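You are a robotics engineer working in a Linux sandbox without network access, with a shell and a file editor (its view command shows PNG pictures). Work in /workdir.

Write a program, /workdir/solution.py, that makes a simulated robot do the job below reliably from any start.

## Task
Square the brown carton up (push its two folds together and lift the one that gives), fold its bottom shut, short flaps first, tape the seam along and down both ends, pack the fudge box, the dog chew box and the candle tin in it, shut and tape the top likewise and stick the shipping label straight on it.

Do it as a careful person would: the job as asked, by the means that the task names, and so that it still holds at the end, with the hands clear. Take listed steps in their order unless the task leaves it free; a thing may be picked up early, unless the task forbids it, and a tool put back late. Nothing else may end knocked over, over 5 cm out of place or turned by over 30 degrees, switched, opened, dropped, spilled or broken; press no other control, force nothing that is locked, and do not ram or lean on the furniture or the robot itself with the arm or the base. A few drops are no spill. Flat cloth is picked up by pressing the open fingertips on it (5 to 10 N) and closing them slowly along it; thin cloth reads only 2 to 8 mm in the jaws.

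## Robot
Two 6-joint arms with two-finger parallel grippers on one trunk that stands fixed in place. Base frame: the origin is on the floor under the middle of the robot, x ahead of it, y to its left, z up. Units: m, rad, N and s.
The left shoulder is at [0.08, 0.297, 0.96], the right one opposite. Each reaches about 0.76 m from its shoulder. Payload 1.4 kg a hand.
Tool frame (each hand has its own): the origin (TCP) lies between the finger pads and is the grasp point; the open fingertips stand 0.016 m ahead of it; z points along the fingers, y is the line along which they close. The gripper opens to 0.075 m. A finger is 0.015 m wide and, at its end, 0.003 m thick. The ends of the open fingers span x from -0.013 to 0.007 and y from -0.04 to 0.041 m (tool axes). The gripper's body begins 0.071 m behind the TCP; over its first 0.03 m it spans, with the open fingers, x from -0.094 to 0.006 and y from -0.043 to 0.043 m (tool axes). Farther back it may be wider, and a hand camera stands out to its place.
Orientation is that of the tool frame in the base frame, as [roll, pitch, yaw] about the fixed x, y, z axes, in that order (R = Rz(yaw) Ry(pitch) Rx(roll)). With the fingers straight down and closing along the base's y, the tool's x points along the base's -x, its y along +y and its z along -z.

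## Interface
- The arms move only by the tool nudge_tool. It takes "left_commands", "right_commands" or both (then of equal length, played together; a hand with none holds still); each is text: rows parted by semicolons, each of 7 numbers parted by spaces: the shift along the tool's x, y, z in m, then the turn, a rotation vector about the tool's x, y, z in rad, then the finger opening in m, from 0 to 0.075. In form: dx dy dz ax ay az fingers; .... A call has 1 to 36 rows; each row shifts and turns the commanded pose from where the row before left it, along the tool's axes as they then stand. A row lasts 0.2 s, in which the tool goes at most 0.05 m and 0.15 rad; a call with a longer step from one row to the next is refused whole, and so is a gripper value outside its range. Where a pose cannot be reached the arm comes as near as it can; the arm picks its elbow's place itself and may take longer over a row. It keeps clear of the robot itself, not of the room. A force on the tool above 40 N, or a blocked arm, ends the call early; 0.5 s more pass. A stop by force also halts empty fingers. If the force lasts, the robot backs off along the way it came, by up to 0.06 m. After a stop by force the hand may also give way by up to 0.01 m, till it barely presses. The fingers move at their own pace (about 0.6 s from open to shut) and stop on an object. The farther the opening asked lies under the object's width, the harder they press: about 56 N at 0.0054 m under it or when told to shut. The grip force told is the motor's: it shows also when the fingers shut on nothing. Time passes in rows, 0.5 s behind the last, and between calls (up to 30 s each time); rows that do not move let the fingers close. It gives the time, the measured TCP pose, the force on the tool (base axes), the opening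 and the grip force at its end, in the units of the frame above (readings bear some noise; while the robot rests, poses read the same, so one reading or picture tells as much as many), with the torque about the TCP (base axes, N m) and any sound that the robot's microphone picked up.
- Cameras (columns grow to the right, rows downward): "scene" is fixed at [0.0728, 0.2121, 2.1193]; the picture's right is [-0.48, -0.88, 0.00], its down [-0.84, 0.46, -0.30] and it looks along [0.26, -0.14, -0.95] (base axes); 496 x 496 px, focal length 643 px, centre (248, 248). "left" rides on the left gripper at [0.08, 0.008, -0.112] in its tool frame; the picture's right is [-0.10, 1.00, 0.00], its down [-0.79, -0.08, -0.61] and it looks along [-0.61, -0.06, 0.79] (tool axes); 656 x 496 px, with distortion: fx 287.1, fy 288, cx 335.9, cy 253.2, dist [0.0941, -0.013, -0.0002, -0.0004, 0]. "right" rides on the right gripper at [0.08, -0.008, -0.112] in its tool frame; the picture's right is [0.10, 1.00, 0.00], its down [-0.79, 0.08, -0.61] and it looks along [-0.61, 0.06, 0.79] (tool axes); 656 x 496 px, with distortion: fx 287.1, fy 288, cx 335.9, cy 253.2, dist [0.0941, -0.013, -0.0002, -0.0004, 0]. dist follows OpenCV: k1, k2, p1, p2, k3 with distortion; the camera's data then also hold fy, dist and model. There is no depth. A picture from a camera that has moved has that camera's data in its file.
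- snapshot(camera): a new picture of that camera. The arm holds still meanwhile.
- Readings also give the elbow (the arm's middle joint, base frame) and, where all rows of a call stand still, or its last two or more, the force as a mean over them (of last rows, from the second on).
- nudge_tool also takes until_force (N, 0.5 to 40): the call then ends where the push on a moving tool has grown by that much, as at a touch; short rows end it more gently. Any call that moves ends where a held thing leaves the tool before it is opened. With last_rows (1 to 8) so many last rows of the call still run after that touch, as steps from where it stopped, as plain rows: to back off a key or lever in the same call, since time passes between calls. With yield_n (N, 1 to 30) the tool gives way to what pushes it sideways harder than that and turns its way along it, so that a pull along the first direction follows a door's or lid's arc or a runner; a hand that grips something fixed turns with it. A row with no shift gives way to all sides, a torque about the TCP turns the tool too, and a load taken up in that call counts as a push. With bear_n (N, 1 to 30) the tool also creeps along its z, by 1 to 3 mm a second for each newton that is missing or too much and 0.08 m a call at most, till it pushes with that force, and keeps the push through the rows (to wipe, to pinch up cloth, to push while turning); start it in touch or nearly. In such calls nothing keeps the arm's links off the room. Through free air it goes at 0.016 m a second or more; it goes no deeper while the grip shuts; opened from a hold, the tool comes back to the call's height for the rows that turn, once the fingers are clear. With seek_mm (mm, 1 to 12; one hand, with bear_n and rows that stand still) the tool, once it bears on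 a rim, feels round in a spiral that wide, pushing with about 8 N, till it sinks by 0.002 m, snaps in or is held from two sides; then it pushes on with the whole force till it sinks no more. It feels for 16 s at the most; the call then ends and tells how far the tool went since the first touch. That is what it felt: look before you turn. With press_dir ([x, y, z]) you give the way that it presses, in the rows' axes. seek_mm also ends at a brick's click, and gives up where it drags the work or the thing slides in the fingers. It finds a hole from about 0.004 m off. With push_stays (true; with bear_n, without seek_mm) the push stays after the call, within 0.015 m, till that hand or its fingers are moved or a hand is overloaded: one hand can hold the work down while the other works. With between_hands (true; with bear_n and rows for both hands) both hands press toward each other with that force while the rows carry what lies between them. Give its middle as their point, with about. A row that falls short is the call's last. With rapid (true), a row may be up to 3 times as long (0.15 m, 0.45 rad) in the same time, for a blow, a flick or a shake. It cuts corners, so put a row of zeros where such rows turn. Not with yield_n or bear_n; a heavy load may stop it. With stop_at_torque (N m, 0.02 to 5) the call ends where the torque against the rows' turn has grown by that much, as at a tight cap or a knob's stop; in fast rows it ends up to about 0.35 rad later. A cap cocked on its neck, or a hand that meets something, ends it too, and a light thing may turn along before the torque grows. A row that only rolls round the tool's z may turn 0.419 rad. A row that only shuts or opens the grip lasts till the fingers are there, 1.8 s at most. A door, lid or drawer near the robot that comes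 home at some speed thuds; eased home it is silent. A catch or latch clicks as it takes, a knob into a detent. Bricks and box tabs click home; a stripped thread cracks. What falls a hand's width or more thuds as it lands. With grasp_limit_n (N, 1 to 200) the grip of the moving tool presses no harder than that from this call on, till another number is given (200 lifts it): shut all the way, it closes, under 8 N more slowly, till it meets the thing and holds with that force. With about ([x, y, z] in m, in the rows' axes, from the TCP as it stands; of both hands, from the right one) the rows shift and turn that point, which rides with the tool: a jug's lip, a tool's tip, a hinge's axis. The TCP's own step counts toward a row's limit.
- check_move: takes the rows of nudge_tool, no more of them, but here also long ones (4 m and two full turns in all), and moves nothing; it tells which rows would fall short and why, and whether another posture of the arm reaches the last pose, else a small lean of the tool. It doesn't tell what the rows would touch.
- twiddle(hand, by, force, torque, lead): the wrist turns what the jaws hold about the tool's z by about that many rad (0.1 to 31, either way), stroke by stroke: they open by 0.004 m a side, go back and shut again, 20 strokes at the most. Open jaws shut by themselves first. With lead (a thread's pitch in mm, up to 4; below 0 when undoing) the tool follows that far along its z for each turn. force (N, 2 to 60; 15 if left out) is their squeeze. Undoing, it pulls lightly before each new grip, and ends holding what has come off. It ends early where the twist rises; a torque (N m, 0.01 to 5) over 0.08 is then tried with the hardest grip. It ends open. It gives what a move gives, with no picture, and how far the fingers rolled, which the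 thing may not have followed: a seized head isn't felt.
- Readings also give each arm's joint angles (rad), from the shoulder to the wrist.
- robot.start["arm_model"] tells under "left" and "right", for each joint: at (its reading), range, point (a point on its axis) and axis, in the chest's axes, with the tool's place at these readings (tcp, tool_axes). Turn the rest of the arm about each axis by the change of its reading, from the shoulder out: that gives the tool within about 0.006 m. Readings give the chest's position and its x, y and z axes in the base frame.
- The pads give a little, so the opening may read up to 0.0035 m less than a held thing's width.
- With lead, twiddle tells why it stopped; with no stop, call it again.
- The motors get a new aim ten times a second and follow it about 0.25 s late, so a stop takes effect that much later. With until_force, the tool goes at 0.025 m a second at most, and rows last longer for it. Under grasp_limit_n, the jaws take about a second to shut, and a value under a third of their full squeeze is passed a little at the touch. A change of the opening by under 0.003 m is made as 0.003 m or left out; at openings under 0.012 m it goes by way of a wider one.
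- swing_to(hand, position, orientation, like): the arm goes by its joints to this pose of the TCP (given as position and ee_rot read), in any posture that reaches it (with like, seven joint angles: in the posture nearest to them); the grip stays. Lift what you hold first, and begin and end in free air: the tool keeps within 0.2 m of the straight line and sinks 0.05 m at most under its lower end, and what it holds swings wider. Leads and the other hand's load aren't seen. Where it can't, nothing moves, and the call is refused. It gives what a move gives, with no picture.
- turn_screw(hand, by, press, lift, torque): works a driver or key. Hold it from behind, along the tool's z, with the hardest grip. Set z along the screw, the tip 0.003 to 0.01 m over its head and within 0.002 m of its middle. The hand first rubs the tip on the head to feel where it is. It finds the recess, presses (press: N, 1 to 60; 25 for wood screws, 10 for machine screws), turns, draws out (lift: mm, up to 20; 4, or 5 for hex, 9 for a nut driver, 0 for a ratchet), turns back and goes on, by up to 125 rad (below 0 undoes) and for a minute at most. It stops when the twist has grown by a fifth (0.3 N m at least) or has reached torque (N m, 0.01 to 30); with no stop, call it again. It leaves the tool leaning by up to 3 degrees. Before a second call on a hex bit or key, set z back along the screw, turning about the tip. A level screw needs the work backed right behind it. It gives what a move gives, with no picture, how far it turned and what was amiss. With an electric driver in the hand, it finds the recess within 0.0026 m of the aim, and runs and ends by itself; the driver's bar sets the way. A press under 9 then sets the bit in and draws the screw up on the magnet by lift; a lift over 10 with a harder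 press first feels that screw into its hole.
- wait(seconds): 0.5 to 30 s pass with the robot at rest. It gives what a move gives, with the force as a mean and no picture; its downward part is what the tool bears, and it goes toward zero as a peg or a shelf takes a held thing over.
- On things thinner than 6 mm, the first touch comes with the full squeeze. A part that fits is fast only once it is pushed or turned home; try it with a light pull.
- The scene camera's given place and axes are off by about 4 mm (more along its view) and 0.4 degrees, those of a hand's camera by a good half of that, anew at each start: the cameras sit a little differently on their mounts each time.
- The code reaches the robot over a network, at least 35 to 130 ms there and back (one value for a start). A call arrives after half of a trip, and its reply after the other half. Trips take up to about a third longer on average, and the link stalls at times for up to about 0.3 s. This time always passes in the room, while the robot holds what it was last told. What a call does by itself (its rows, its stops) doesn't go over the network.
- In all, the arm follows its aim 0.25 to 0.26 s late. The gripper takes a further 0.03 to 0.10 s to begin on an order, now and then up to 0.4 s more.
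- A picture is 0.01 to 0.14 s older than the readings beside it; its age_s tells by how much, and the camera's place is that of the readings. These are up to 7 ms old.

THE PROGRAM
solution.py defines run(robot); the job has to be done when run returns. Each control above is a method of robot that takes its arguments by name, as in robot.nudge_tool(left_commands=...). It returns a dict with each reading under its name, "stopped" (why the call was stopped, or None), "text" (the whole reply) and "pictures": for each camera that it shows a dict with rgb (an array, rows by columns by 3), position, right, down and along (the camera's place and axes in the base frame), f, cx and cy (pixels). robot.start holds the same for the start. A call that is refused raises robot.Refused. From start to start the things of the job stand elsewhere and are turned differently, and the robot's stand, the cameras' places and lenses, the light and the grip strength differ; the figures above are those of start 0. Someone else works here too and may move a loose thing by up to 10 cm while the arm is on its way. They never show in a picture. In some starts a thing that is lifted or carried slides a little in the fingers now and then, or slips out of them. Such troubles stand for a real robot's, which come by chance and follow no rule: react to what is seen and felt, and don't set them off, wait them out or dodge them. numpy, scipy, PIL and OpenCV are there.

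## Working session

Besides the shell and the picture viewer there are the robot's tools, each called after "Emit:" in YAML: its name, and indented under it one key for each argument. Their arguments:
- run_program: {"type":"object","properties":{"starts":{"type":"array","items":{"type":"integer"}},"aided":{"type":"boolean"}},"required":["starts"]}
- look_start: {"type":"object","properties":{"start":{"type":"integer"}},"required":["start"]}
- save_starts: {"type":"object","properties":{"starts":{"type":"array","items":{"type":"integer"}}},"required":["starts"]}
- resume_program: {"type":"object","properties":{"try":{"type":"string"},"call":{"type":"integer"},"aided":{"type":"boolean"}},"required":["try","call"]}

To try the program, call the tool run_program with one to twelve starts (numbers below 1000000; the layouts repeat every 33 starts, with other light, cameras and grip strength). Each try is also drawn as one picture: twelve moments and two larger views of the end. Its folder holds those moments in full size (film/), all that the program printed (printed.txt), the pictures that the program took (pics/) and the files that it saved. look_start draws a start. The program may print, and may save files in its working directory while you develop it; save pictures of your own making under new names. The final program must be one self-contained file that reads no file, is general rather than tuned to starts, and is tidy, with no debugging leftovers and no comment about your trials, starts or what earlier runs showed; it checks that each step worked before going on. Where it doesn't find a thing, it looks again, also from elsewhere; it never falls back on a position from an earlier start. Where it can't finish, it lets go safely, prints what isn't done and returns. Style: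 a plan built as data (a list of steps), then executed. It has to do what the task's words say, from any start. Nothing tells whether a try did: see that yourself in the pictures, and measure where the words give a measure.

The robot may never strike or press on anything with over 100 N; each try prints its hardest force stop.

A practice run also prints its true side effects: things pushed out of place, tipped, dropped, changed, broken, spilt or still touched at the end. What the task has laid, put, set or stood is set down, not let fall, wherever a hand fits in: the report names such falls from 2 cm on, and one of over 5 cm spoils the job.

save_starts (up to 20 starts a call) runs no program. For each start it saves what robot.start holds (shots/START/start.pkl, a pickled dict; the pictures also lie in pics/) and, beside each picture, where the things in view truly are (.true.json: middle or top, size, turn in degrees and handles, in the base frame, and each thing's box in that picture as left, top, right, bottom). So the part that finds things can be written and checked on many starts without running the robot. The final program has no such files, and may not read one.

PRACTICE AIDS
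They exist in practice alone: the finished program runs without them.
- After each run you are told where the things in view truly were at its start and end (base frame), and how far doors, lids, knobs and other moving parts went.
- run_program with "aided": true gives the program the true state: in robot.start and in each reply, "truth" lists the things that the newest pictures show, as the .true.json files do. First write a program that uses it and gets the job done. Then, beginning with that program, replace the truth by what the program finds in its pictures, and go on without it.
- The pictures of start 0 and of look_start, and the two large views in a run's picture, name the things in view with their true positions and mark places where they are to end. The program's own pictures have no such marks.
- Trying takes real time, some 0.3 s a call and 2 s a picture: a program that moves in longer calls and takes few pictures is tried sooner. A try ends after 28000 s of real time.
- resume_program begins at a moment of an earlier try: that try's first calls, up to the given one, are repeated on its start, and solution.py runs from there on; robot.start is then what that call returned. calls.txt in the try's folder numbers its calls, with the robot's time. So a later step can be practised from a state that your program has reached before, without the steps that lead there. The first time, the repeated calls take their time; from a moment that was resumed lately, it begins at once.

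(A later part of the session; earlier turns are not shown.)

```bash
cd /workdir; python3 -c "
import json,glob,pickle
import numpy as np
names=set()
for i in range(36):
    T={}
    for c in ['scene','left','right']:
        for t in json.load(open(f'shots/{i}/pics/000_{c}.true.json'))['things']:
            T[t['name']]=t; names.add(t['name'])
    s=pickle.load(open(f'shots/{i}/start.pkl','rb'))
    def f(n):
        t=T.get(n)
        return '-' if not t else '%s %.0f'%(t['centre'],t.get('yaw',0))
    print(i,'cart',f('brown carton'),T['brown carton']['size'],'brd',f('grey packing board'),'feed',f('label feeder'))
    print('     fud',f('fudge box'),T.get('fudge box',{}).get('size'),'dog',f('dog chew box'),T.get('dog chew box',{}).get('size'),'tin',f('candle tin'),'cam',s['pictures']['scene']['position'],s['pictures']['scene']['f'],s['chest position'])
print(names)
"
```

```text
0 cart [0.474, 0.021, 0.75] -89 [0.24, 0.101, 0.004] brd [0.5, -0.064, 0.744] -89 feed [0.617, 0.287, 0.785] -89
     fud [0.33, 0.222, 0.766] 82 [0.11, 0.052, 0.036] dog [0.449, 0.203, 0.768] -130 [0.1, 0.055, 0.04] tin [0.331, -0.306, 0.768] 73 cam [0.0728 0.2121 2.1193] 642.6 [0.0, -0.0, 0.9598]
1 cart [0.479, 0.146, 0.75] -94 [0.24, 0.101, 0.004] brd [0.5, 0.01, 0.744] -90 feed [0.621, 0.36, 0.785] -90
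     fud [0.36, 0.34, 0.766] -86 [0.11, 0.052, 0.036] dog [0.469, 0.383, 0.768] 104 [0.1, 0.055, 0.04] tin [0.335, -0.227, 0.768] -177 cam [ 0.168  -0.0977  2.1478] 607.0 [0.0, 0.0001, 0.9603]
2 cart [0.529, 0.056, 0.75] -87 [0.24, 0.101, 0.004] brd [0.45, -0.04, 0.744] -90 feed [0.571, 0.31, 0.785] -90
     fud [0.315, 0.282, 0.766] 65 [0.11, 0.052, 0.036] dog [0.447, 0.334, 0.768] -2 [0.1, 0.055, 0.04] tin [0.39, -0.287, 0.768] 3 cam [ 0.3397 -0.3267  1.7602] 425.7 [-0.0, 0.0002, 0.9601]
3 cart [0.376, 0.009, 0.75] -89 [0.24, 0.101, 0.004] brd [0.403, -0.075, 0.744] -89 feed [0.516, 0.277, 0.785] -89
     fud [0.256, 0.251, 0.766] -85 [0.11, 0.052, 0.036] dog [0.384, 0.221, 0.768] 47 [0.1, 0.055, 0.04] tin [0.275, -0.343, 0.768] -89 cam [0.1767 0.0142 1.842 ] 385.8 [-0.0001, 0.0001, 0.9599]
4 cart [0.426, 0.051, 0.75] -89 [0.24, 0.101, 0.004] brd - feed [0.568, 0.318, 0.785] -89
     fud [0.325, 0.339, 0.766] -99 [0.11, 0.052, 0.036] dog [0.422, 0.28, 0.768] 111 [0.1, 0.055, 0.04] tin [0.32, -0.3, 0.768] -89 cam [ 0.2428 -0.1628  1.8572] 429.4 [-0.0001, 0.0002, 0.9601]
5 cart [0.377, 0.056, 0.75] -89 [0.24, 0.101, 0.004] brd [0.404, -0.028, 0.744] -89 feed [0.518, 0.324, 0.785] -89
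     fud [0.257, 0.299, 0.766] -85 [0.11, 0.052, 0.036] dog [0.371, 0.252, 0.768] 134 [0.1, 0.055, 0.04] tin [0.274, -0.296, 0.768] -89 cam [ 0.2052 -0.0589  1.8276] 403.4 [0.0, -0.0001, 0.96]
6 cart [0.469, -0.045, 0.75] -90 [0.24, 0.101, 0.004] brd [0.493, -0.13, 0.744] -90 feed -
     fud [0.333, 0.142, 0.766] 103 [0.11, 0.052, 0.036] dog [0.471, 0.183, 0.768] -15 [0.1, 0.055, 0.04] tin [0.356, -0.394, 0.768] -90 cam [0.1368 0.1703 1.8343] 498.8 [-0.0001, -0.0, 0.96]
7 cart [0.525, 0.045, 0.75] -90 [0.24, 0.101, 0.004] brd [0.55, -0.04, 0.744] -90 feed [0.671, 0.31, 0.785] -90
     fud [0.41, 0.29, 0.766] -86 [0.11, 0.052, 0.036] dog [0.496, 0.324, 0.768] 79 [0.1, 0.055, 0.04] tin [0.395, -0.283, 0.768] 96 cam [0.3226 0.2722 1.7951] 462.9 [-0.0, 0.0001, 0.9602]
8 cart [0.396, -0.039, 0.75] -78 [0.24, 0.101, 0.004] brd [0.447, -0.142, 0.744] -90 feed -
     fud [0.289, 0.183, 0.766] -113 [0.11, 0.052, 0.036] dog [0.428, 0.235, 0.768] 55 [0.1, 0.055, 0.04] tin [0.312, -0.407, 0.768] -90 cam [-0.1864 -1.1424  1.9918] 681.4 [-0.0002, 0.0001, 0.96]
9 cart [0.473, 0.115, 0.75] -89 [0.24, 0.101, 0.004] brd [0.499, 0.03, 0.744] -89 feed [0.615, 0.382, 0.785] -89
     fud [0.345, 0.295, 0.766] 89 [0.11, 0.052, 0.036] dog [0.443, 0.304, 0.768] -97 [0.1, 0.055, 0.04] tin [0.368, -0.237, 0.768] -89 cam [0.2245 0.0122 1.786 ] 475.8 [-0.0, -0.0001, 0.9601]
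10 cart [0.525, 0.045, 0.75] -90 [0.24, 0.101, 0.004] brd [0.55, -0.04, 0.744] -90 feed [0.671, 0.31, 0.785] -90
     fud [0.41, 0.29, 0.766] -86 [0.11, 0.052, 0.036] dog [0.523, 0.312, 0.768] 0 [0.1, 0.055, 0.04] tin [0.415, -0.305, 0.768] -90 cam [0.3151 0.1614 1.8103] 469.1 [-0.0002, -0.0001, 0.9601]
11 cart [0.425, -0.005, 0.75] -90 [0.24, 0.101, 0.004] brd [0.45, -0.09, 0.744] -90 feed [0.571, 0.26, 0.785] -90
     fud [0.31, 0.24, 0.766] -86 [0.11, 0.052, 0.036] dog [0.418, 0.236, 0.768] -146 [0.1, 0.055, 0.04] tin [0.315, -0.355, 0.768] -90 cam [ 0.1185 -0.787   1.3586] 460.8 [-0.0001, 0.0, 0.9601]
12 cart [0.524, -0.083, 0.75] -89 [0.24, 0.101, 0.004] brd [0.55, -0.168, 0.744] -89 feed -
     fud [0.391, 0.12, 0.766] -80 [0.11, 0.052, 0.036] dog [0.523, 0.186, 0.768] 40 [0.1, 0.055, 0.04] tin [0.419, -0.435, 0.768] -89 cam [ 0.3586 -0.3005  1.8817] 419.6 [0.0, -0.0001, 0.9601]
13 cart [0.47, 0.069, 0.75] -91 [0.24, 0.101, 0.004] brd [0.495, -0.016, 0.744] -91 feed [0.619, 0.332, 0.785] -91
     fud [0.358, 0.315, 0.766] -87 [0.11, 0.052, 0.036] dog [0.482, 0.276, 0.768] -87 [0.1, 0.055, 0.04] tin [0.357, -0.28, 0.768] -91 cam [0.3011 0.2917 1.7748] 500.6 [0.0003, -0.0, 0.9599]
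14 cart [0.425, -0.055, 0.75] -90 [0.24, 0.101, 0.004] brd [0.45, -0.14, 0.744] -90 feed [0.571, 0.21, 0.785] -90
     fud [0.307, 0.233, 0.766] -120 [0.11, 0.052, 0.036] dog [0.426, 0.133, 0.768] -128 [0.1, 0.055, 0.04] tin [0.391, -0.38, 0.768] -90 cam [ 0.1207 -0.1637  2.1296] 629.0 [0.0, -0.0, 0.9599]
15 cart [0.523, -0.06, 0.75] -90 [0.24, 0.101, 0.004] brd [0.548, -0.145, 0.744] -90 feed -
     fud [0.409, 0.185, 0.766] -86 [0.11, 0.052, 0.036] dog [0.504, 0.185, 0.768] -92 [0.1, 0.055, 0.04] tin [0.412, -0.41, 0.768] -90 cam [ 0.3328 -0.3176  1.8662] 414.3 [-0.0, -0.0001, 0.9598]
16 cart [0.371, 0.033, 0.75] -89 [0.24, 0.101, 0.004] brd - feed [0.514, 0.299, 0.785] -89
     fud [0.303, 0.32, 0.766] 98 [0.11, 0.052, 0.036] dog [0.398, 0.189, 0.768] 0 [0.1, 0.055, 0.04] tin [0.265, -0.319, 0.768] -89 cam [ 0.0143 -0.1017  1.7634] 466.2 [-0.0001, 0.0, 0.96]
17 cart [0.433, -0.021, 0.75] -86 [0.24, 0.101, 0.004] brd [0.45, -0.09, 0.744] -90 feed [0.571, 0.26, 0.785] -90
     fud [0.301, 0.209, 0.766] 69 [0.11, 0.052, 0.036] dog [0.407, 0.167, 0.768] 93 [0.1, 0.055, 0.04] tin [0.315, -0.355, 0.768] -90 cam [ 0.1947 -0.1433  1.7218] 552.4 [-0.0, 0.0, 0.96]
18 cart [0.427, 0.084, 0.75] -89 [0.24, 0.101, 0.004] brd - feed [0.569, 0.351, 0.785] -89
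     fud [0.276, 0.284, 0.766] -90 [0.11, 0.052, 0.036] dog [0.371, 0.293, 0.768] -166 [0.1, 0.055, 0.04] tin [0.322, -0.268, 0.768] -89 cam [ 0.0413 -0.3043  2.1214] 626.6 [-0.0001, -0.0, 0.96]
19 cart [0.529, 0.081, 0.75] -85 [0.24, 0.101, 0.004] brd [0.55, -0.04, 0.744] -90 feed [0.671, 0.31, 0.785] -90
     fud [0.399, 0.281, 0.766] 129 [0.11, 0.052, 0.036] dog [0.541, 0.323, 0.768] -124 [0.1, 0.055, 0.04] tin [0.533, -0.27, 0.768] 77 cam [ 0.246  -0.0567  1.7506] 446.3 [-0.0001, -0.0001, 0.96]
20 cart [0.425, -0.055, 0.75] -90 [0.24, 0.101, 0.004] brd [0.45, -0.14, 0.744] -90 feed [0.571, 0.21, 0.785] -90
     fud [0.279, 0.237, 0.766] -89 [0.11, 0.052, 0.036] dog [0.433, 0.219, 0.768] -70 [0.1, 0.055, 0.04] tin [0.315, -0.405, 0.768] -90 cam [0.0776 0.2969 1.8471] 475.3 [-0.0, -0.0001, 0.96]
21 cart [0.475, -0.105, 0.75] -90 [0.24, 0.101, 0.004] brd [0.5, -0.19, 0.744] -90 feed -
     fud [0.351, 0.077, 0.766] 150 [0.11, 0.052, 0.036] dog [0.49, 0.164, 0.768] 31 [0.1, 0.055, 0.04] tin [0.333, -0.428, 0.768] 86 cam [0.187  0.1096 1.9087] 481.5 [-0.0003, -0.0, 0.9599]
22 cart [0.479, -0.063, 0.75] -89 [0.24, 0.101, 0.004] brd [0.506, -0.148, 0.744] -89 feed [0.619, 0.205, 0.785] -89
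     fud [0.351, 0.204, 0.766] -103 [0.11, 0.052, 0.036] dog [0.49, 0.152, 0.768] -177 [0.1, 0.055, 0.04] tin [0.376, -0.416, 0.768] -89 cam [ 0.1654 -0.0169  1.8099] 426.0 [0.0, -0.0, 0.9599]
23 cart [0.475, 0.095, 0.75] -90 [0.24, 0.101, 0.004] brd [0.5, 0.01, 0.744] -90 feed [0.621, 0.36, 0.785] -90
     fud [0.36, 0.34, 0.766] -86 [0.11, 0.052, 0.036] dog [0.488, 0.359, 0.768] -172 [0.1, 0.055, 0.04] tin [0.364, -0.226, 0.768] -4 cam [ 0.3293 -0.121   1.8191] 458.3 [-0.0, 0.0001, 0.96]
24 cart [0.526, 0.042, 0.75] -95 [0.24, 0.101, 0.004] brd [0.453, -0.041, 0.744] -89 feed [0.569, 0.311, 0.785] -89
     fud [0.302, 0.251, 0.766] -171 [0.11, 0.052, 0.036] dog [0.433, 0.309, 0.768] -156 [0.1, 0.055, 0.04] tin [0.285, 0.007, 0.768] 33 cam [ 0.2091 -0.1847  1.7935] 459.2 [0.0, -0.0, 0.9599]
25 cart [0.425, -0.055, 0.75] -90 [0.24, 0.101, 0.004] brd [0.45, -0.14, 0.744] -90 feed [0.571, 0.21, 0.785] -90
     fud [0.286, 0.138, 0.766] -90 [0.11, 0.052, 0.036] dog [0.444, 0.221, 0.768] -129 [0.1, 0.055, 0.04] tin [0.315, -0.405, 0.768] -90 cam [0.2816 0.3199 1.813 ] 515.3 [0.0001, 0.0, 0.9599]
26 cart [0.47, -0.002, 0.75] -91 [0.24, 0.101, 0.004] brd [0.447, -0.094, 0.744] -89 feed -
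     fud [0.313, 0.286, 0.766] 90 [0.11, 0.052, 0.036] dog [0.408, 0.218, 0.768] 75 [0.1, 0.055, 0.04] tin [0.316, -0.361, 0.768] -89 cam [-0.5732 -1.492   2.1012] 681.4 [-0.0001, 0.0, 0.9601]
27 cart [0.427, -0.087, 0.75] -89 [0.24, 0.101, 0.004] brd [0.453, -0.172, 0.744] -89 feed [0.57, 0.179, 0.785] -89
     fud [0.309, 0.157, 0.766] -85 [0.11, 0.052, 0.036] dog [0.411, 0.106, 0.768] 87 [0.1, 0.055, 0.04] tin [0.32, -0.438, 0.768] -89 cam [ 0.1069 -0.4637  2.0907] 574.4 [-0.0, -0.0, 0.96]
28 cart [0.475, 0.045, 0.75] -90 [0.24, 0.101, 0.004] brd - feed -
     fud [0.338, 0.305, 0.766] 64 [0.11, 0.052, 0.036] dog [0.468, 0.263, 0.768] -138 [0.1, 0.055, 0.04] tin [0.365, -0.305, 0.768] -90 cam [ 0.4827 -0.6756  1.5874] 415.5 [-0.0001, 0.0, 0.96]
29 cart [0.428, 0.06, 0.75] -89 [0.24, 0.101, 0.004] brd [0.456, -0.024, 0.744] -89 feed [0.567, 0.329, 0.785] -89
     fud [0.295, 0.21, 0.766] 3 [0.11, 0.052, 0.036] dog [0.402, 0.304, 0.768] -91 [0.1, 0.055, 0.04] tin [0.327, -0.293, 0.768] -89 cam [ 0.1224 -0.0182  1.7684] 440.1 [-0.0, -0.0001, 0.96]
30 cart [0.43, 0.081, 0.75] -89 [0.24, 0.101, 0.004] brd [0.457, -0.003, 0.744] -89 feed [0.57, 0.349, 0.785] -89
     fud [0.309, 0.324, 0.766] -85 [0.11, 0.052, 0.036] dog [0.433, 0.26, 0.768] 90 [0.1, 0.055, 0.04] tin [0.328, -0.271, 0.768] -89 cam [0.2256 0.3552 1.7717] 533.3 [0.0, -0.0001, 0.9601]
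31 cart [0.387, -0.117, 0.75] -3 [0.24, 0.101, 0.004] brd [0.449, -0.168, 0.744] -89 feed -
     fud [0.278, 0.158, 0.766] 84 [0.11, 0.052, 0.036] dog [0.41, 0.121, 0.768] -179 [0.1, 0.055, 0.04] tin [0.316, -0.434, 0.768] -89 cam [ 0.2818 -0.1617  1.8234] 391.6 [0.0001, -0.0001, 0.9601]
32 cart [0.521, 0.044, 0.75] -90 [0.24, 0.101, 0.004] brd [0.546, -0.041, 0.744] -90 feed [0.666, 0.309, 0.785] -90
     fud [0.392, 0.317, 0.766] -87 [0.11, 0.052, 0.036] dog [0.535, 0.284, 0.768] -64 [0.1, 0.055, 0.04] tin [0.412, -0.306, 0.768] -90 cam [ 0.2944 -0.156   1.8454] 380.3 [0.0, -0.0001, 0.96]
33 cart [0.474, 0.021, 0.75] -89 [0.24, 0.101, 0.004] brd [0.5, -0.064, 0.744] -89 feed [0.617, 0.287, 0.785] -89
     fud [0.33, 0.222, 0.766] 82 [0.11, 0.052, 0.036] dog [0.449, 0.203, 0.768] -130 [0.1, 0.055, 0.04] tin [0.331, -0.306, 0.768] 73 cam [ 0.1128 -0.1198  2.1443] 620.9 [0.0, -0.0002, 0.9601]
34 cart [0.479, 0.146, 0.75] -94 [0.24, 0.101, 0.004] brd [0.5, 0.01, 0.744] -90 feed -
     fud [0.36, 0.34, 0.766] -86 [0.11, 0.052, 0.036] dog [0.469, 0.383, 0.768] 104 [0.1, 0.055, 0.04] tin [0.335, -0.227, 0.768] -177 cam [0.2809 0.1632 1.8238] 469.6 [-0.0001, 0.0001, 0.9599]
35 cart [0.529, 0.056, 0.75] -87 [0.24, 0.101, 0.004] brd [0.45, -0.04, 0.744] -90 feed -
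     fud [0.315, 0.282, 0.766] 65 [0.11, 0.052, 0.036] dog [0.447, 0.334, 0.768] -2 [0.1, 0.055, 0.04] tin [0.39, -0.287, 0.768] 3 cam [0.1269 0.3375 1.8126] 533.0 [-0.0001, 0.0, 0.96]
{'fudge box', 'brown carton', 'brown carton inside', 'label feeder', 'brown carton left top flap', 'brown carton left wall', 'brown carton back wall', 'brown carton right bottom flap', 'brown carton back top flap', 'brown carton right top flap', 'candle tin', 'brown carton right wall', 'grey packing board', 'brown carton front top flap', 'dog chew box', 'shipping label', 'brown carton back bottom flap', 'brown carton left bottom flap', 'brown carton front bottom flap', 'red tape gun'}
```

```bash
cd /workdir; python3 -c "
from PIL import Image
W=Image.new('RGB',(496*4,496*3))
for k,i in enumerate([13,16,17,19,21,24,26,28,29,31,33,35]):
    W.paste(Image.open(f'shots/{i}/pics/000_scene.png'),(496*(k%4),496*(k//4)))
W.save('v/b.png')
import json
for i in range(36):
    T={}
    for c in ['scene','left','right']:
        for t in json.load(open(f'shots/{i}/pics/000_{c}.true.json'))['things']:
            T[t['name']]=t
    t=T.get('red tape gun')
    if t: print(i,{k:v for k,v in t.items() if k not in('box','name')})
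    if i==31:
        for n,t in T.items():
            if 'carton' in n: print('   ',t)
"
```

```text
4 {'centre': [0.445, -0.409, 0.777], 'size': [0.307, 0.125, 0.058], 'yaw': 11.0, 'tilt': 0, 'foot_top_z': [0.748, 0.806], 'handles': [[0.357, -0.444, 0.777]]}
16 {'centre': [0.39, -0.428, 0.777], 'size': [0.307, 0.125, 0.058], 'yaw': 11.0, 'tilt': 0, 'foot_top_z': [0.748, 0.806], 'handles': [[0.301, -0.463, 0.777]]}
18 {'centre': [0.447, -0.377, 0.777], 'size': [0.307, 0.125, 0.058], 'yaw': 11.0, 'tilt': 0, 'foot_top_z': [0.748, 0.806], 'handles': [[0.359, -0.411, 0.777]]}
21 {'centre': [0.489, -0.566, 0.777], 'size': [0.307, 0.125, 0.058], 'yaw': 10.0, 'tilt': 0, 'foot_top_z': [0.748, 0.806], 'handles': [[0.4, -0.599, 0.777]]}
26 {'centre': [0.442, -0.47, 0.777], 'size': [0.307, 0.125, 0.058], 'yaw': 11.0, 'tilt': 0, 'foot_top_z': [0.748, 0.806], 'handles': [[0.353, -0.505, 0.777]]}
28 {'centre': [0.489, -0.416, 0.777], 'size': [0.307, 0.125, 0.058], 'yaw': 10.0, 'tilt': 0, 'foot_top_z': [0.748, 0.806], 'handles': [[0.4, -0.449, 0.777]]}
    {'name': 'brown carton', 'centre': [0.387, -0.117, 0.75], 'size': [0.24, 0.101, 0.004], 'yaw': -3.0, 'tilt': 0, 'foot_top_z': [0.748, 0.751], 'box': [347, 27, 491, 206]}
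    {'name': 'brown carton inside', 'top': [0.384, -0.162, 0.836], 'size': [0.228, 0.158], 'yaw': -3.0}
    {'name': 'brown carton left bottom flap', 'centre': [0.347, -0.205, 0.757], 'handles': [[0.372, -0.241, 0.758]], 'moves': 'turns', 'axis': [1.0, -0.06, 0.03], 'pivot': [0.349, -0.162, 0.757], 'now': 0.0, 'shut_open': [90.0, 0.0], 'box': [280, 17, 387, 205]}
    {'name': 'brown carton front bottom flap', 'centre': [0.382, -0.211, 0.75], 'handles': [[0.341, -0.243, 0.75]], 'moves': 'turns', 'axis': [-1.0, 0.06, 0.0], 'pivot': [0.384, -0.168, 0.75], 'now': 0.0, 'shut_open': [90.0, 0.0], 'box': [277, 16, 348, 209]}
    {'name': 'brown carton left wall', 'centre': [0.352, -0.115, 0.757], 'moves': 'turns', 'axis': [-0.06, -1.0, 0.0], 'pivot': [0.437, -0.12, 0.758], 'now': 2.0, 'shut_open': [90.0, 0.0], 'box': [350, 28, 488, 217]}
    {'name': 'brown carton left top flap', 'centre': [0.357, -0.025, 0.757], 'handles': [[0.359, 0.009, 0.757]], 'moves': 'turns', 'axis': [-1.0, 0.06, -0.03], 'pivot': [0.355, -0.068, 0.757], 'now': 0.0, 'shut_open': [90.0, 0.0], 'box': [423, 51, 576, 224]}
    {'name': 'brown carton front top flap', 'centre': [0.392, -0.023, 0.75], 'handles': [[0.394, 0.011, 0.75]], 'moves': 'turns', 'axis': [1.0, -0.06, 0.0], 'pivot': [0.39, -0.067, 0.75], 'now': 0.0, 'shut_open': [90.0, 0.0], 'box': [423, 68, 576, 226]}
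    {'name': 'brown carton back bottom flap', 'centre': [0.551, -0.221, 0.76], 'handles': [[0.588, -0.258, 0.76]], 'moves': 'turns', 'axis': [1.0, -0.06, 0.0], 'pivot': [0.554, -0.177, 0.76], 'now': 0.0, 'shut_open': [90.0, 0.0], 'box': [273, 199, 347, 327]}
    {'name': 'brown carton back wall', 'centre': [0.557, -0.127, 0.76], 'moves': 'turns', 'axis': [-0.06, -1.0, 0.0], 'pivot': [0.676, -0.134, 0.758], 'now': 178.0, 'shut_open': [90.0, 0.0], 'box': [322, 206, 426, 334]}
    {'name': 'brown carton back top flap', 'centre': [0.562, -0.033, 0.76], 'handles': [[0.564, 0.001, 0.76]], 'moves': 'turns', 'axis': [-1.0, 0.06, 0.0], 'pivot': [0.559, -0.076, 0.76], 'now': 0.0, 'shut_open': [90.0, 0.0], 'box': [380, 219, 489, 336]}
    {'name': 'brown carton right top flap', 'centre': [0.597, -0.039, 0.753], 'handles': [[0.599, -0.004, 0.753]], 'moves': 'turns', 'axis': [1.0, -0.06, 0.03], 'pivot': [0.594, -0.082, 0.753], 'now': -0.0, 'shut_open': [90.0, 0.0]}
```

View /workdir/v/b.png

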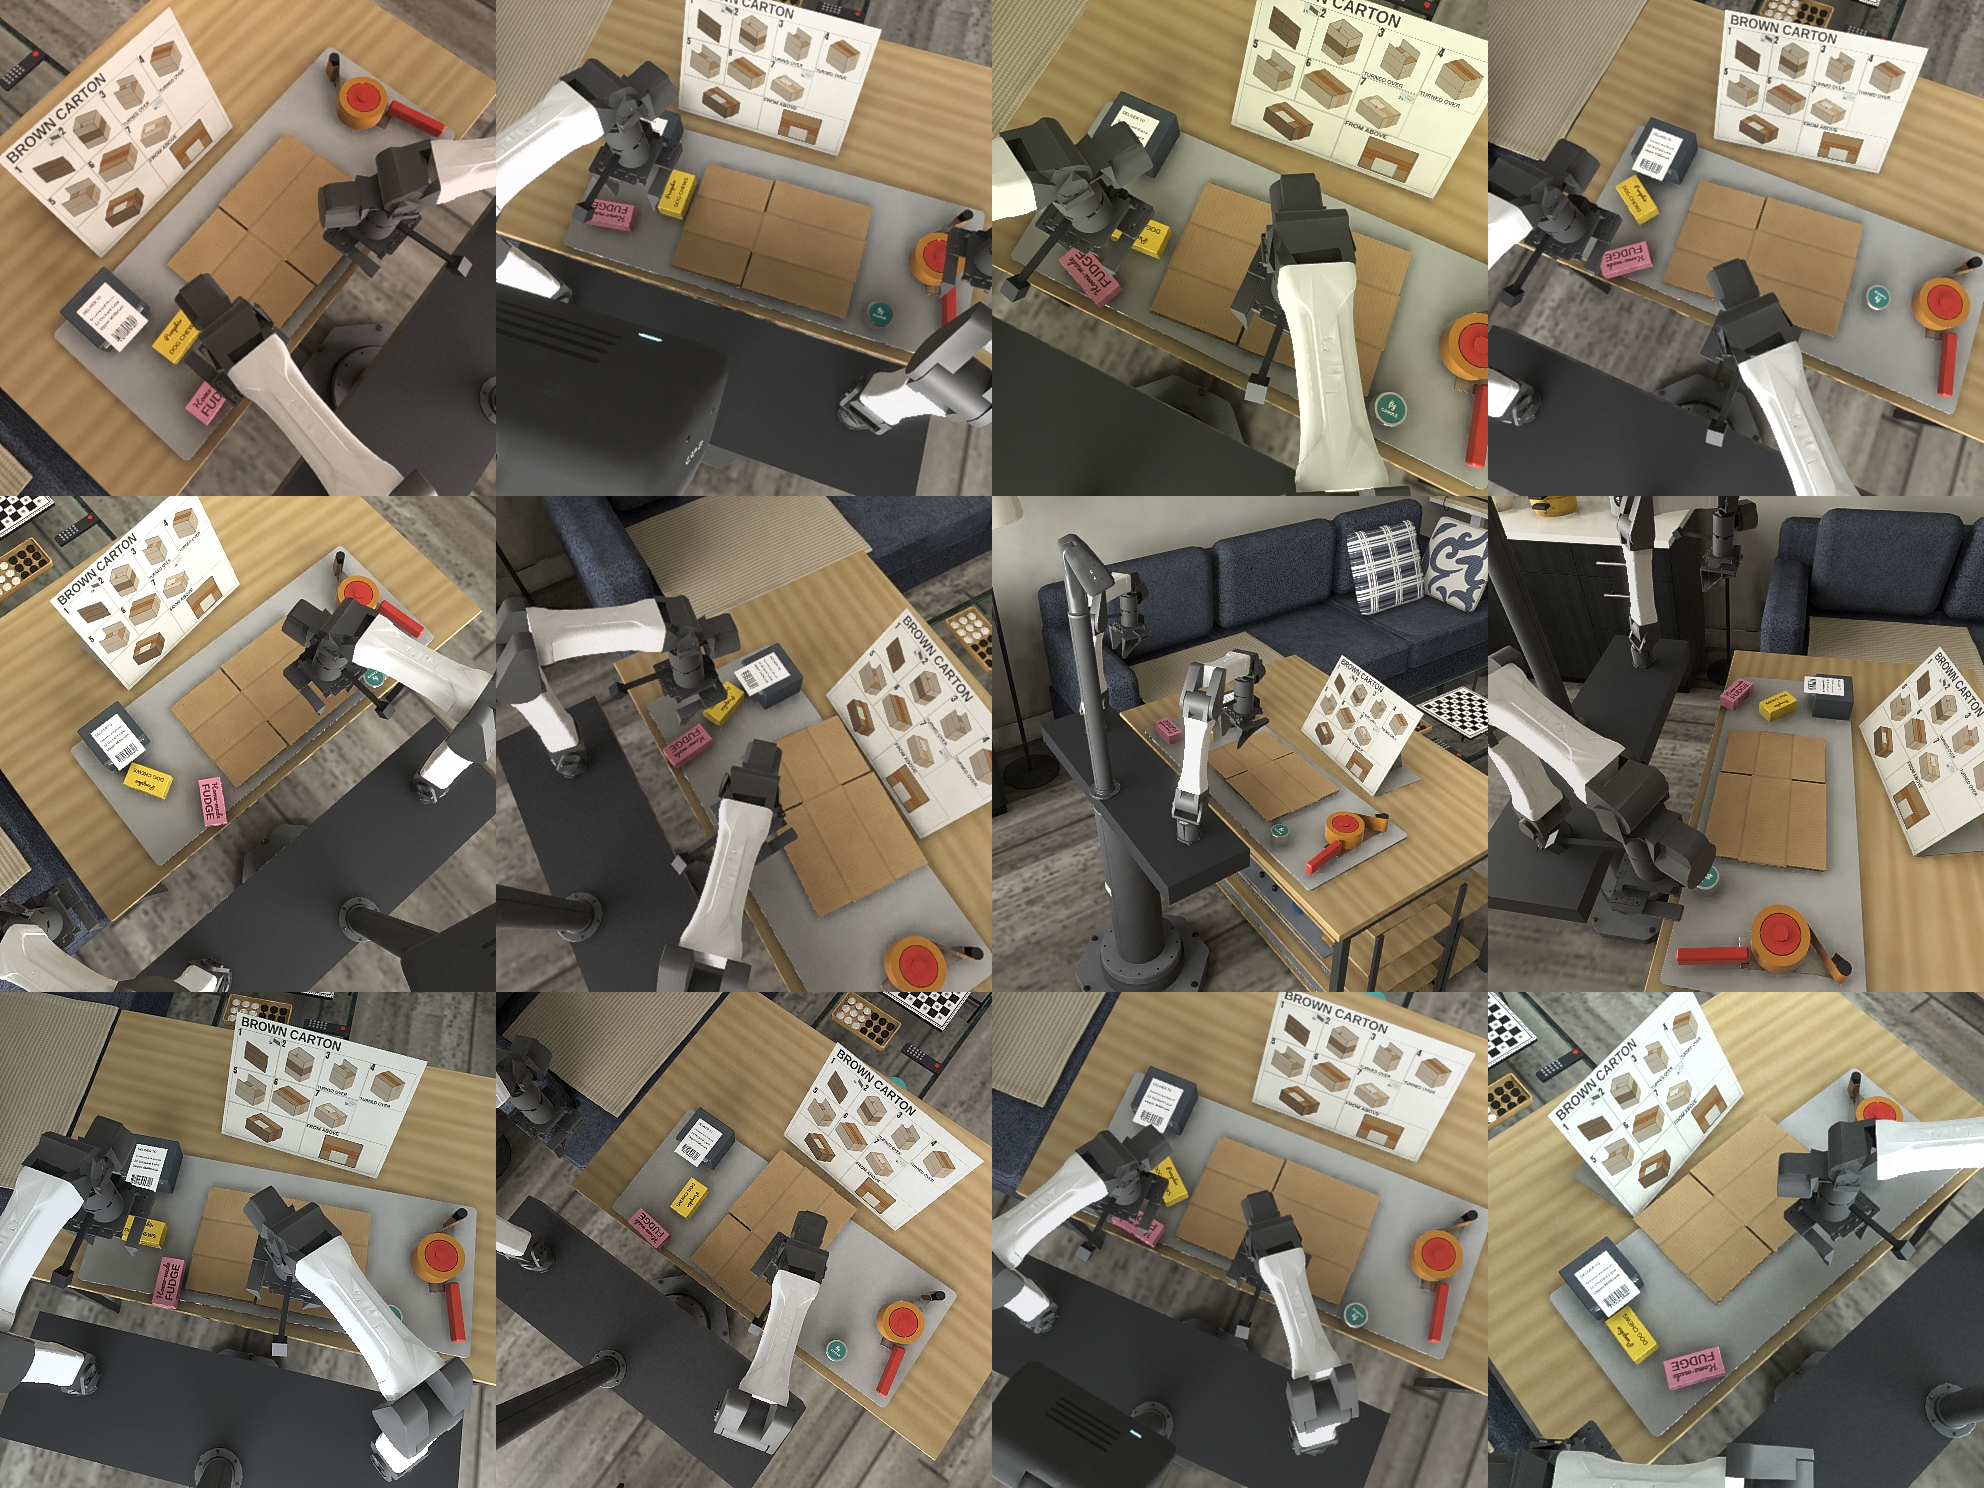

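```bash
mkdir -p /workdir/dev; cd /workdir/dev
cat > kin.py <<'EOF'
import numpy as np
from scipy.spatial.transform import Rotation as Rot

def unit(v):
    v = np.asarray(v, float)
    return v / np.linalg.norm(v)

def rot(axis, angle):
    x, y, z = unit(axis)
    c, s = np.cos(angle), np.sin(angle)
    k = 1 - c
    return np.array([[c + x*x*k, x*y*k - z*s, x*z*k + y*s],
                     [y*x*k + z*s, c + y*y*k, y*z*k - x*s],
                     [z*x*k - y*s, z*y*k + x*s, c + z*z*k]])

def rotvec(R):
    return Rot.from_matrix(R).as_rotvec()

def pose(p, R=None):
    T = np.eye(4)
    T[:3, 3] = p
    if R is not None:
        T[:3, :3] = R
    return T

def axes(z, x=None, y=None):
    """Tool orientation from the fingers' direction and a hint for the x or the y axis."""
    z = unit(z)
    if x is not None:
        y = unit(np.cross(z, x))
    x = unit(np.cross(y, z))
    return np.column_stack([x, np.cross(z, x), z])

JOINTS = (0, 1, 3, 4, 5, 6)

class Arm:
    def __init__(self, start, hand):
        m = start["arm_model"][hand]
        chest = np.array(start["chest position"])
        self.at = np.array([m["at"][j] for j in JOINTS])
        self.lo, self.hi = np.array([m["range"][j] for j in JOINTS]).T
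        self.points = np.array([m["point"][j] for j in JOINTS]) + chest
        self.dirs = np.array([unit(m["axis"][j]) for j in JOINTS])
        self.home = pose(np.array(m["tcp"]) + chest, Rot.from_matrix(np.array(m["tool_axes"]).T).as_matrix())

    def chain(self, q):
        R, t = np.eye(3), np.zeros(3)
        pts, dirs = [], []
        for p, a, d in zip(self.points, self.dirs, q - self.at):
            pts.append(R @ p + t)
            dirs.append(R @ a)
            Q = rot(a, d)
            t = t + R @ (p - Q @ p)
            R = R @ Q
        return pose(t, R) @ self.home, np.array(pts), np.array(dirs)

    def fk(self, q):
        return self.chain(q)[0]

    def jac(self, q):
        T, pts, dirs = self.chain(q)
        return T, np.vstack([np.cross(dirs, T[:3, 3] - pts).T, dirs.T])

    def ik(self, T, q, margin=0.0, iters=40):
        q = np.array(q, float)
        w = np.array([1, 1, 1, .25, .25, .25])
        for _ in range(iters):
            F, J = self.jac(q)
            e = np.r_[T[:3, 3] - F[:3, 3], rotvec(T[:3, :3] @ F[:3, :3].T)] * w
            if np.linalg.norm(e) < 1e-4:
                break
            J = J * w[:, None]
            dq = J.T @ np.linalg.solve(J @ J.T + 1e-4 * np.eye(6), e)
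            q = np.clip(q + dq * min(1, 0.5 / np.abs(dq).max()), self.lo + margin, self.hi - margin)
        return q, float(np.linalg.norm(e))
EOF
cat > t0.py <<'EOF'
import pickle
from kin import *
np.set_printoptions(precision=4,suppress=True,linewidth=150)
for i in (0,1,5):
  s=pickle.load(open(f'../shots/{i}/start.pkl','rb'))
  for h in('left','right'):
    A=Arm(s,h)
    q=np.array([0,0,np.pi/2,0,np.pi/2,0])
    T,p,d=A.chain(q)
    print(i,h,T[:3,3],rotvec(T[:3,:3]), s[h+'_position'], s[h+'_ee_rot'])
    if i==0: print(np.c_[p,d]); print(T)
EOF
python3 t0.py
```

```text
0 left [0.5653 0.3    1.2397] [-0.0001  1.5709 -0.    ] [0.3505, 0.2483, 0.9669] [-3.141, 0.002, 3.141]
[[ 0.06    0.3     0.9189  0.      0.     -1.    ]
 [ 0.08    0.3     0.9598  0.      1.      0.    ]
 [ 0.0801  0.2999  1.2238  0.      1.     -0.    ]
 [ 0.325   0.3     1.2837  0.      1.     -0.    ]
 [ 0.399   0.3     1.3233  0.0002 -0.      1.    ]
 [ 0.4343  0.3     1.2837 -1.     -0.      0.0001]]
[[-0.0001 -0.      1.      0.5653]
 [-0.0001  1.      0.      0.3   ]
 [-1.     -0.0001 -0.0001  1.2397]
 [ 0.      0.      0.      1.    ]]
0 right [ 0.5653 -0.3     1.2397] [-0.0001  1.5708  0.    ] [0.2553, -0.0942, 1.0137] [3.131, 0.001, -3.138]
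[[ 0.06   -0.3     0.9189  0.      0.      1.    ]
 [ 0.08   -0.3     0.9598 -0.0001  1.      0.    ]
 [ 0.08   -0.3     1.2238 -0.0001  1.      0.    ]
 [ 0.3251 -0.3     1.2838 -0.0001  1.      0.    ]
 [ 0.399  -0.3     1.3232  0.      0.     -1.    ]
 [ 0.4343 -0.3     1.2837  1.      0.0001  0.    ]]
[[ 0.     -0.0001  1.      0.5653]
 [-0.      1.      0.0001 -0.3   ]
 [-1.     -0.      0.      1.2397]
 [ 0.      0.      0.      1.    ]]
1 left [0.5653 0.3001 1.2403] [ 0.0002  1.5709 -0.0001] [0.257, 0.2971, 1.0019] [-3.136, 0.0, 3.135]
1 right [ 0.5652 -0.2998  1.2403] [0.     1.5709 0.0001] [0.2727, 0.0205, 0.9683] [-3.14, 0.003, -3.138]
5 left [0.5652 0.2999 1.24  ] [ 0.      1.5708 -0.    ] [0.2933, 0.268, 1.0309] [-3.131, 0.028, -3.142]
5 right [ 0.5653 -0.3001  1.2401] [-0.      1.5707 -0.0001] [0.2717, -0.0291, 0.967] [3.142, 0.003, -3.138]
```

```bash
cd /workdir/dev
cat > build.sh <<'EOF'
#!/bin/bash
# usage: build.sh a.py b.py ...  -> ../solution.py
cd /workdir/dev
cat "$@" | grep -v '^from [a-z_0-9]* import \*' > ../solution.py
python3 -m py_compile ../solution.py && echo built
EOF
chmod +x build.sh
cat > e1.py <<'EOF'
from kin import *
import time
np.set_printoptions(precision=4,suppress=True,linewidth=150)
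def rd(r,h):
    return pose(r[h+'_position'],Rot.from_euler('xyz',r[h+'_ee_rot']).as_matrix())
def rows(T0,T1,g):
    D=np.linalg.inv(T0)@T1
    n=int(max(1,np.ceil(np.linalg.norm(D[:3,3])/0.04),np.ceil(np.linalg.norm(rotvec(D[:3,:3]))/0.14)))
    out=[];P=T0
    for i in range(1,n+1):
        Q=pose(T0[:3,3]+(T1[:3,3]-T0[:3,3])*i/n,T0[:3,:3]@Rot.from_rotvec(rotvec(D[:3,:3])*i/n).as_matrix())
        d=np.linalg.inv(P)@Q;P=Q
        out.append(' '.join('%.5f'%v for v in [*d[:3,3],*rotvec(d[:3,:3]),g]))
    return ';'.join(out)
def run(robot):
    r=robot.start
    print([k for k in dir(robot) if not k.startswith('_')])
    if 'truth' in r: print(type(r['truth']), str(r['truth'])[:600])
    for i in range(3):
        r=robot.nudge_tool(left_commands='0 0 0 0 0 0 0.075;0 0 0 0 0 0 0.075')
        print(r['left_position'],r['left_ee_rot'],r['left_contact_force'],r['clock'],list(r['pictures']))
    print(r['text']); print(list(r))
    def go(h,p,R,g=0.075):
        nonlocal r
        T=pose(p,R)
        t=time.time()
        r=robot.nudge_tool(**{h+'_commands':rows(rd(r,h),T,g)})
        M=rd(r,h)
        print(h,'err',M[:3,3]-T[:3,3],np.degrees(rotvec(M[:3,:3]@T[:3,:3].T)),r[h+'_contact_force'],r['stopped'],r['clock'],'real',time.time()-t)
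        t=time.time()
        s=robot.snapshot(camera=h)
        print('snap',time.time()-t,list(s['pictures']),s['clock'], 'truth' in s and len(s['truth']))
    DOWN=axes([0,0,-1],y=[0,1,0])
    go('right',[0.35,-0.35,1.0],DOWN)
    go('right',[0.42,-0.45,0.88],DOWN)
    go('right',[0.50,-0.45,0.86],axes([0,0,-1],y=[0,1,0]))
    go('right',[0.45,-0.45,0.9],axes([0,0,-1],y=[1,0,0]))
    go('right',[0.53,-0.34,0.84],axes([0,0,-1],y=[1,0,0]))
    go('right',[0.45,-0.45,0.95],DOWN)
    go('right',[0.52,-0.53,0.86],axes([0,0,-1],y=[-1,0,0]))
    go('right',[0.40,-0.45,0.95],DOWN)
    go('right',[0.36,-0.45,0.83],axes([1,0,-1],y=[0,1,0]))
    go('right',[0.40,-0.45,1.0],DOWN)
    go('right',[0.62,-0.13,1.0],axes([1,0.3,-.5],y=[0,1,0]))
    go('right',[0.68,-0.05,1.0],axes([1,0.3,-.3],y=[0,1,0]))
    go('right',[0.40,-0.35,1.0],DOWN)
    go('left',[0.46,0.29,0.87],axes([1,0,-1],y=[0,1,0]))
    go('left',[0.52,0.29,0.83],axes([1,0,-.3],y=[0,1,0]))
    go('left',[0.5,0.29,0.95],DOWN)
    go('left',[0.68,0.08,1.0],axes([1,-0.3,-.3],y=[0,1,0]))
    go('left',[0.4,0.35,1.0],DOWN)
    s=robot.snapshot(camera='scene')
    print(s['text'])
    print(robot.check_move(left_commands='-0.3 0 0 0 0 0 0.07')['text'])
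EOF
./build.sh kin.py e1.py
```

```text
built
```

Emit:
run_program:
  starts: [0]
  aided: true

```text
start 0: the program crashed; ended at 5 s after 5 calls; force stops 0; side effects: none; picture: runs/003_start0/film.png
truly, at the start (base frame, m): brown carton middle [0.474, 0.021, 0.75], turned -89.0 degrees; fudge box middle [0.33, 0.222, 0.766], turned 82.0 degrees; brown carton inside top [0.429, 0.021, 0.836], turned -89.0 degrees; dog chew box middle [0.449, 0.203, 0.768], turned -130.0 degrees; candle tin middle [0.331, -0.306, 0.768], turned 73.0 degrees; shipping label middle [0.591, 0.287, 0.823], turned -89.0 degrees; brown carton back bottom flap middle [0.382, -0.15, 0.76], turned to 0.0 degrees (shut 90.0, open 0.0); brown carton left bottom flap middle [0.384, 0.055, 0.757], turned to 0.0 degrees (shut 90.0, open 0.0); brown carton left wall middle [0.474, 0.056, 0.757], turned to 2.0 degrees (shut 90.0, open 0.0); brown carton front bottom flap middle [0.38, 0.02, 0.75], turned to 0.0 degrees (shut 90.0, open 0.0); label feeder middle [0.617, 0.287, 0.785], turned -89.0 degrees; brown carton back wall middle [0.476, -0.149, 0.76], turned to 178.0 degrees (shut 90.0, open 0.0); brown carton left top flap middle [0.564, 0.057, 0.757], turned to 0.0 degrees (shut 90.0, open 0.0); grey packing board middle [0.5, -0.064, 0.744], turned -89.0 degrees; brown carton front top flap middle [0.568, 0.022, 0.75], turned to 0.0 degrees (shut 90.0, open 0.0); brown carton back top flap middle [0.57, -0.148, 0.76], turned to 0.0 degrees (shut 90.0, open 0.0)
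truly, at the end (base frame, m): brown carton middle [0.474, 0.021, 0.75], turned -89.0 degrees; fudge box middle [0.33, 0.222, 0.766], turned 82.0 degrees; brown carton inside top [0.429, 0.021, 0.836], turned -89.0 degrees; dog chew box middle [0.449, 0.203, 0.768], turned -130.0 degrees; candle tin middle [0.331, -0.306, 0.768], turned 73.0 degrees; shipping label middle [0.591, 0.287, 0.823], turned -89.0 degrees; brown carton left bottom flap middle [0.384, 0.055, 0.757], turned to 0.0 degrees (shut 90.0, open 0.0); red tape gun middle [0.493, -0.44, 0.777], turned 11.0 degrees; brown carton right bottom flap middle [0.386, -0.185, 0.753], turned to -0.0 degrees (shut 90.0, open 0.0); brown carton left wall middle [0.474, 0.056, 0.757], turned to 2.0 degrees (shut 90.0, open 0.0); brown carton back bottom flap middle [0.382, -0.15, 0.76], turned to 0.0 degrees (shut 90.0, open 0.0); brown carton front bottom flap middle [0.38, 0.02, 0.75], turned to 0.0 degrees (shut 90.0, open 0.0); brown carton right wall middle [0.476, -0.184, 0.753], turned to 2.0 degrees (shut 90.0, open 0.0); label feeder middle [0.617, 0.287, 0.785], turned -89.0 degrees; brown carton back wall middle [0.476, -0.149, 0.76], turned to 178.0 degrees (shut 90.0, open 0.0); brown carton left top flap middle [0.564, 0.057, 0.757], turned to 0.0 degrees (shut 90.0, open 0.0)
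truly, parts that move: brown carton back bottom flap turns from 90 (shut) to 0 (open) degrees: 0 at the start, 0 to 0 on the way, 0 at the end; brown carton left bottom flap turns from 90 (shut) to 0 (open) degrees: 0 at the start, 0 to 0 on the way, 0 at the end; brown carton left wall turns from 90 (shut) to 0 (open) degrees: 2 at the start, 2 to 2 on the way, 2 at the end; brown carton front bottom flap turns from 90 (shut) to 0 (open) degrees: 0 at the start, 0 to 0 on the way, 0 at the end; brown carton back wall turns from 90 (shut) to 0 (open) degrees: 178 at the start, 178 to 178 on the way, 178 at the end; brown carton left top flap turns from 90 (shut) to 0 (open) degrees: 0 at the start, 0 to 0 on the way, 0 at the end; brown carton front top flap turns from 90 (shut) to 0 (open) degrees: 0 at the start, 0 to 0 on the way, 0 at the end; brown carton back top flap turns from 90 (shut) to 0 (open) degrees: 0 at the start, 0 to 0 on the way, 0 at the end
de', 'top': [0.429, 0.021, 0.836], 'size': [0.228, 0.158], 'yaw': -89.0}, {'name': 'dog chew box', 'centre': [0.449, 0.203, 0.768], 'size': [0.1, 0.055, 0.04], 'yaw': -130.0, 'tilt': 0, 'foot_top_z': [0.748, 0.788]}, {'name': 'candle tin', 'centre': [0.331, -0.306, 0.768], 'size': [0.055, 
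[0.3505, 0.2486, 0.9669] [-3.141, 0.002, 3.141] [-0.2, 0.0, -0.6] 1.0 []
[0.3505, 0.2485, 0.9669] [-3.141, 0.002, 3.141] [-0.1, -0.1, 0.5] 1.9 []
[0.3505, 0.2485, 0.9669] [-3.141, 0.002, 3.141] [0.7, 0.2, -0.2] 2.9 []
clock: 2.9
left_position: [0.3505, 0.2485, 0.9669]
left_ee_rot: [-3.141, 0.002, 3.141]
left_contact_force: [0.7, 0.2, -0.2]
left_mean force: [0.02, 0.27, 0.2]
left_moment: [0.0, -0.01, -0.03]
left_width: 0.075
left_gripper_force: 0.1
left_joint angles: [0.154, 0.253, 0.0, 1.592, 1.295, 1.571, 0.154]
left_elbow: [0.1452, 0.287, 1.2159]
right_position: [0.2553, -0.0941, 1.0137]
right_ee_rot: [3.13, 0.001, -3.137]
right_contact_force: [-0.6, 0.5, 0.4]
right_mean force: [0.26, 0.09, -0.53]
right_moment: [0.0, 0.01, -0.03]
right_width: 0.075
right_gripper_force: 0.1
right_joint angles: [0.707, 0.166, 0.0, 1.51, 1.456, 1.564, 0.702]
right_elbow: [0.1079, -0.2589, 1.2198]
left joints allow a turn about the tool's z of: [2.269, -1.92]
chest position: [0.0, -0.0, 0.9598]
chest axes: [[1.0, 0.0, 0.0], [0.0, 1.0, 0.0], [0.0, 0.0, 1.0]]
['stopped', 'text', 'clock', 'left_position', 'left_ee_rot', 'left_contact_force', 'left_mean force', 'left_moment', 'left_width', 'left_gripper_force', 'left_joint angles', 'left_elbow', 'right_position', 'right_ee_rot', 'right_contact_force', 'right_mean force', 'right_moment', 'right_width', 'right_gripper_force', 'right_joint angles', 'right_elbow', "left joints allow a turn about the tool's z of", 'chest position', 'chest axes', 'truth', 'pictures']
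right err [-0.0017  0.0009  0.0007] [-0.3208 -0.2286 -0.2065] [-4.5, 0.6, -2.1] None 4.9 real 3.3266069889068604
Traceback (most recent call last):
  File "solution.py", line 108, in run
    go('right',[0.35,-0.35,1.0],DOWN)
    ~~^^^^^^^^^^^^^^^^^^^^^^^^^^^^^^^
  File "solution.py", line 106, in go
    print('snap',time.time()-t,list(s['pictures']),s['clock'], 'truth' in s and len(s['truth']))
                                                   ~^^^^^^^^^
KeyError: 'clock'
```

```bash
cd /workdir/dev
sed -i "s/,s\['clock'\], 'truth'/, 'truth'/; s/if 'truth' in r: print.*//; s/print(r\['text'\]); print(list(r))//" e1.py; ./build.sh kin.py e1.py; ls -R ../runs/003_start0; cat ../runs/003_start0/calls.txt; head -c 300 ../runs/003_start0/printed.txt
```

```text
built
../runs/003_start0:
calls.txt
film
film.png
pics
printed.txt
solution.py

../runs/003_start0/film:
00_0s.png
01_0s.png
02_0s.png
03_0s.png
04_0s.png
05_0s.png
06_5s.png
07_5s.png
08_5s.png
09_5s.png
10_5s.png
11_5s.png

../runs/003_start0/pics:
000_left.json
000_left.png
000_right.json
000_right.png
000_scene.json
000_scene.png
005_right.json
005_right.png
1 1.0 s nudge_tool
2 1.9 s nudge_tool
3 2.9 s nudge_tool
4 4.9 s nudge_tool
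5 4.9 s snapshot
['Refused', 'start']
<class 'list'> [{'name': 'brown carton', 'centre': [0.474, 0.021, 0.75], 'size': [0.24, 0.101, 0.004], 'yaw': -89.0, 'tilt': 0, 'foot_top_z': [0.748, 0.751]}, {'name': 'fudge box', 'centre': [0.33, 0.222, 0.766], 'size': [0.11, 0.052, 0.036], 'yaw': 82.0, 'tilt': 0, 'foot_top_z'
```

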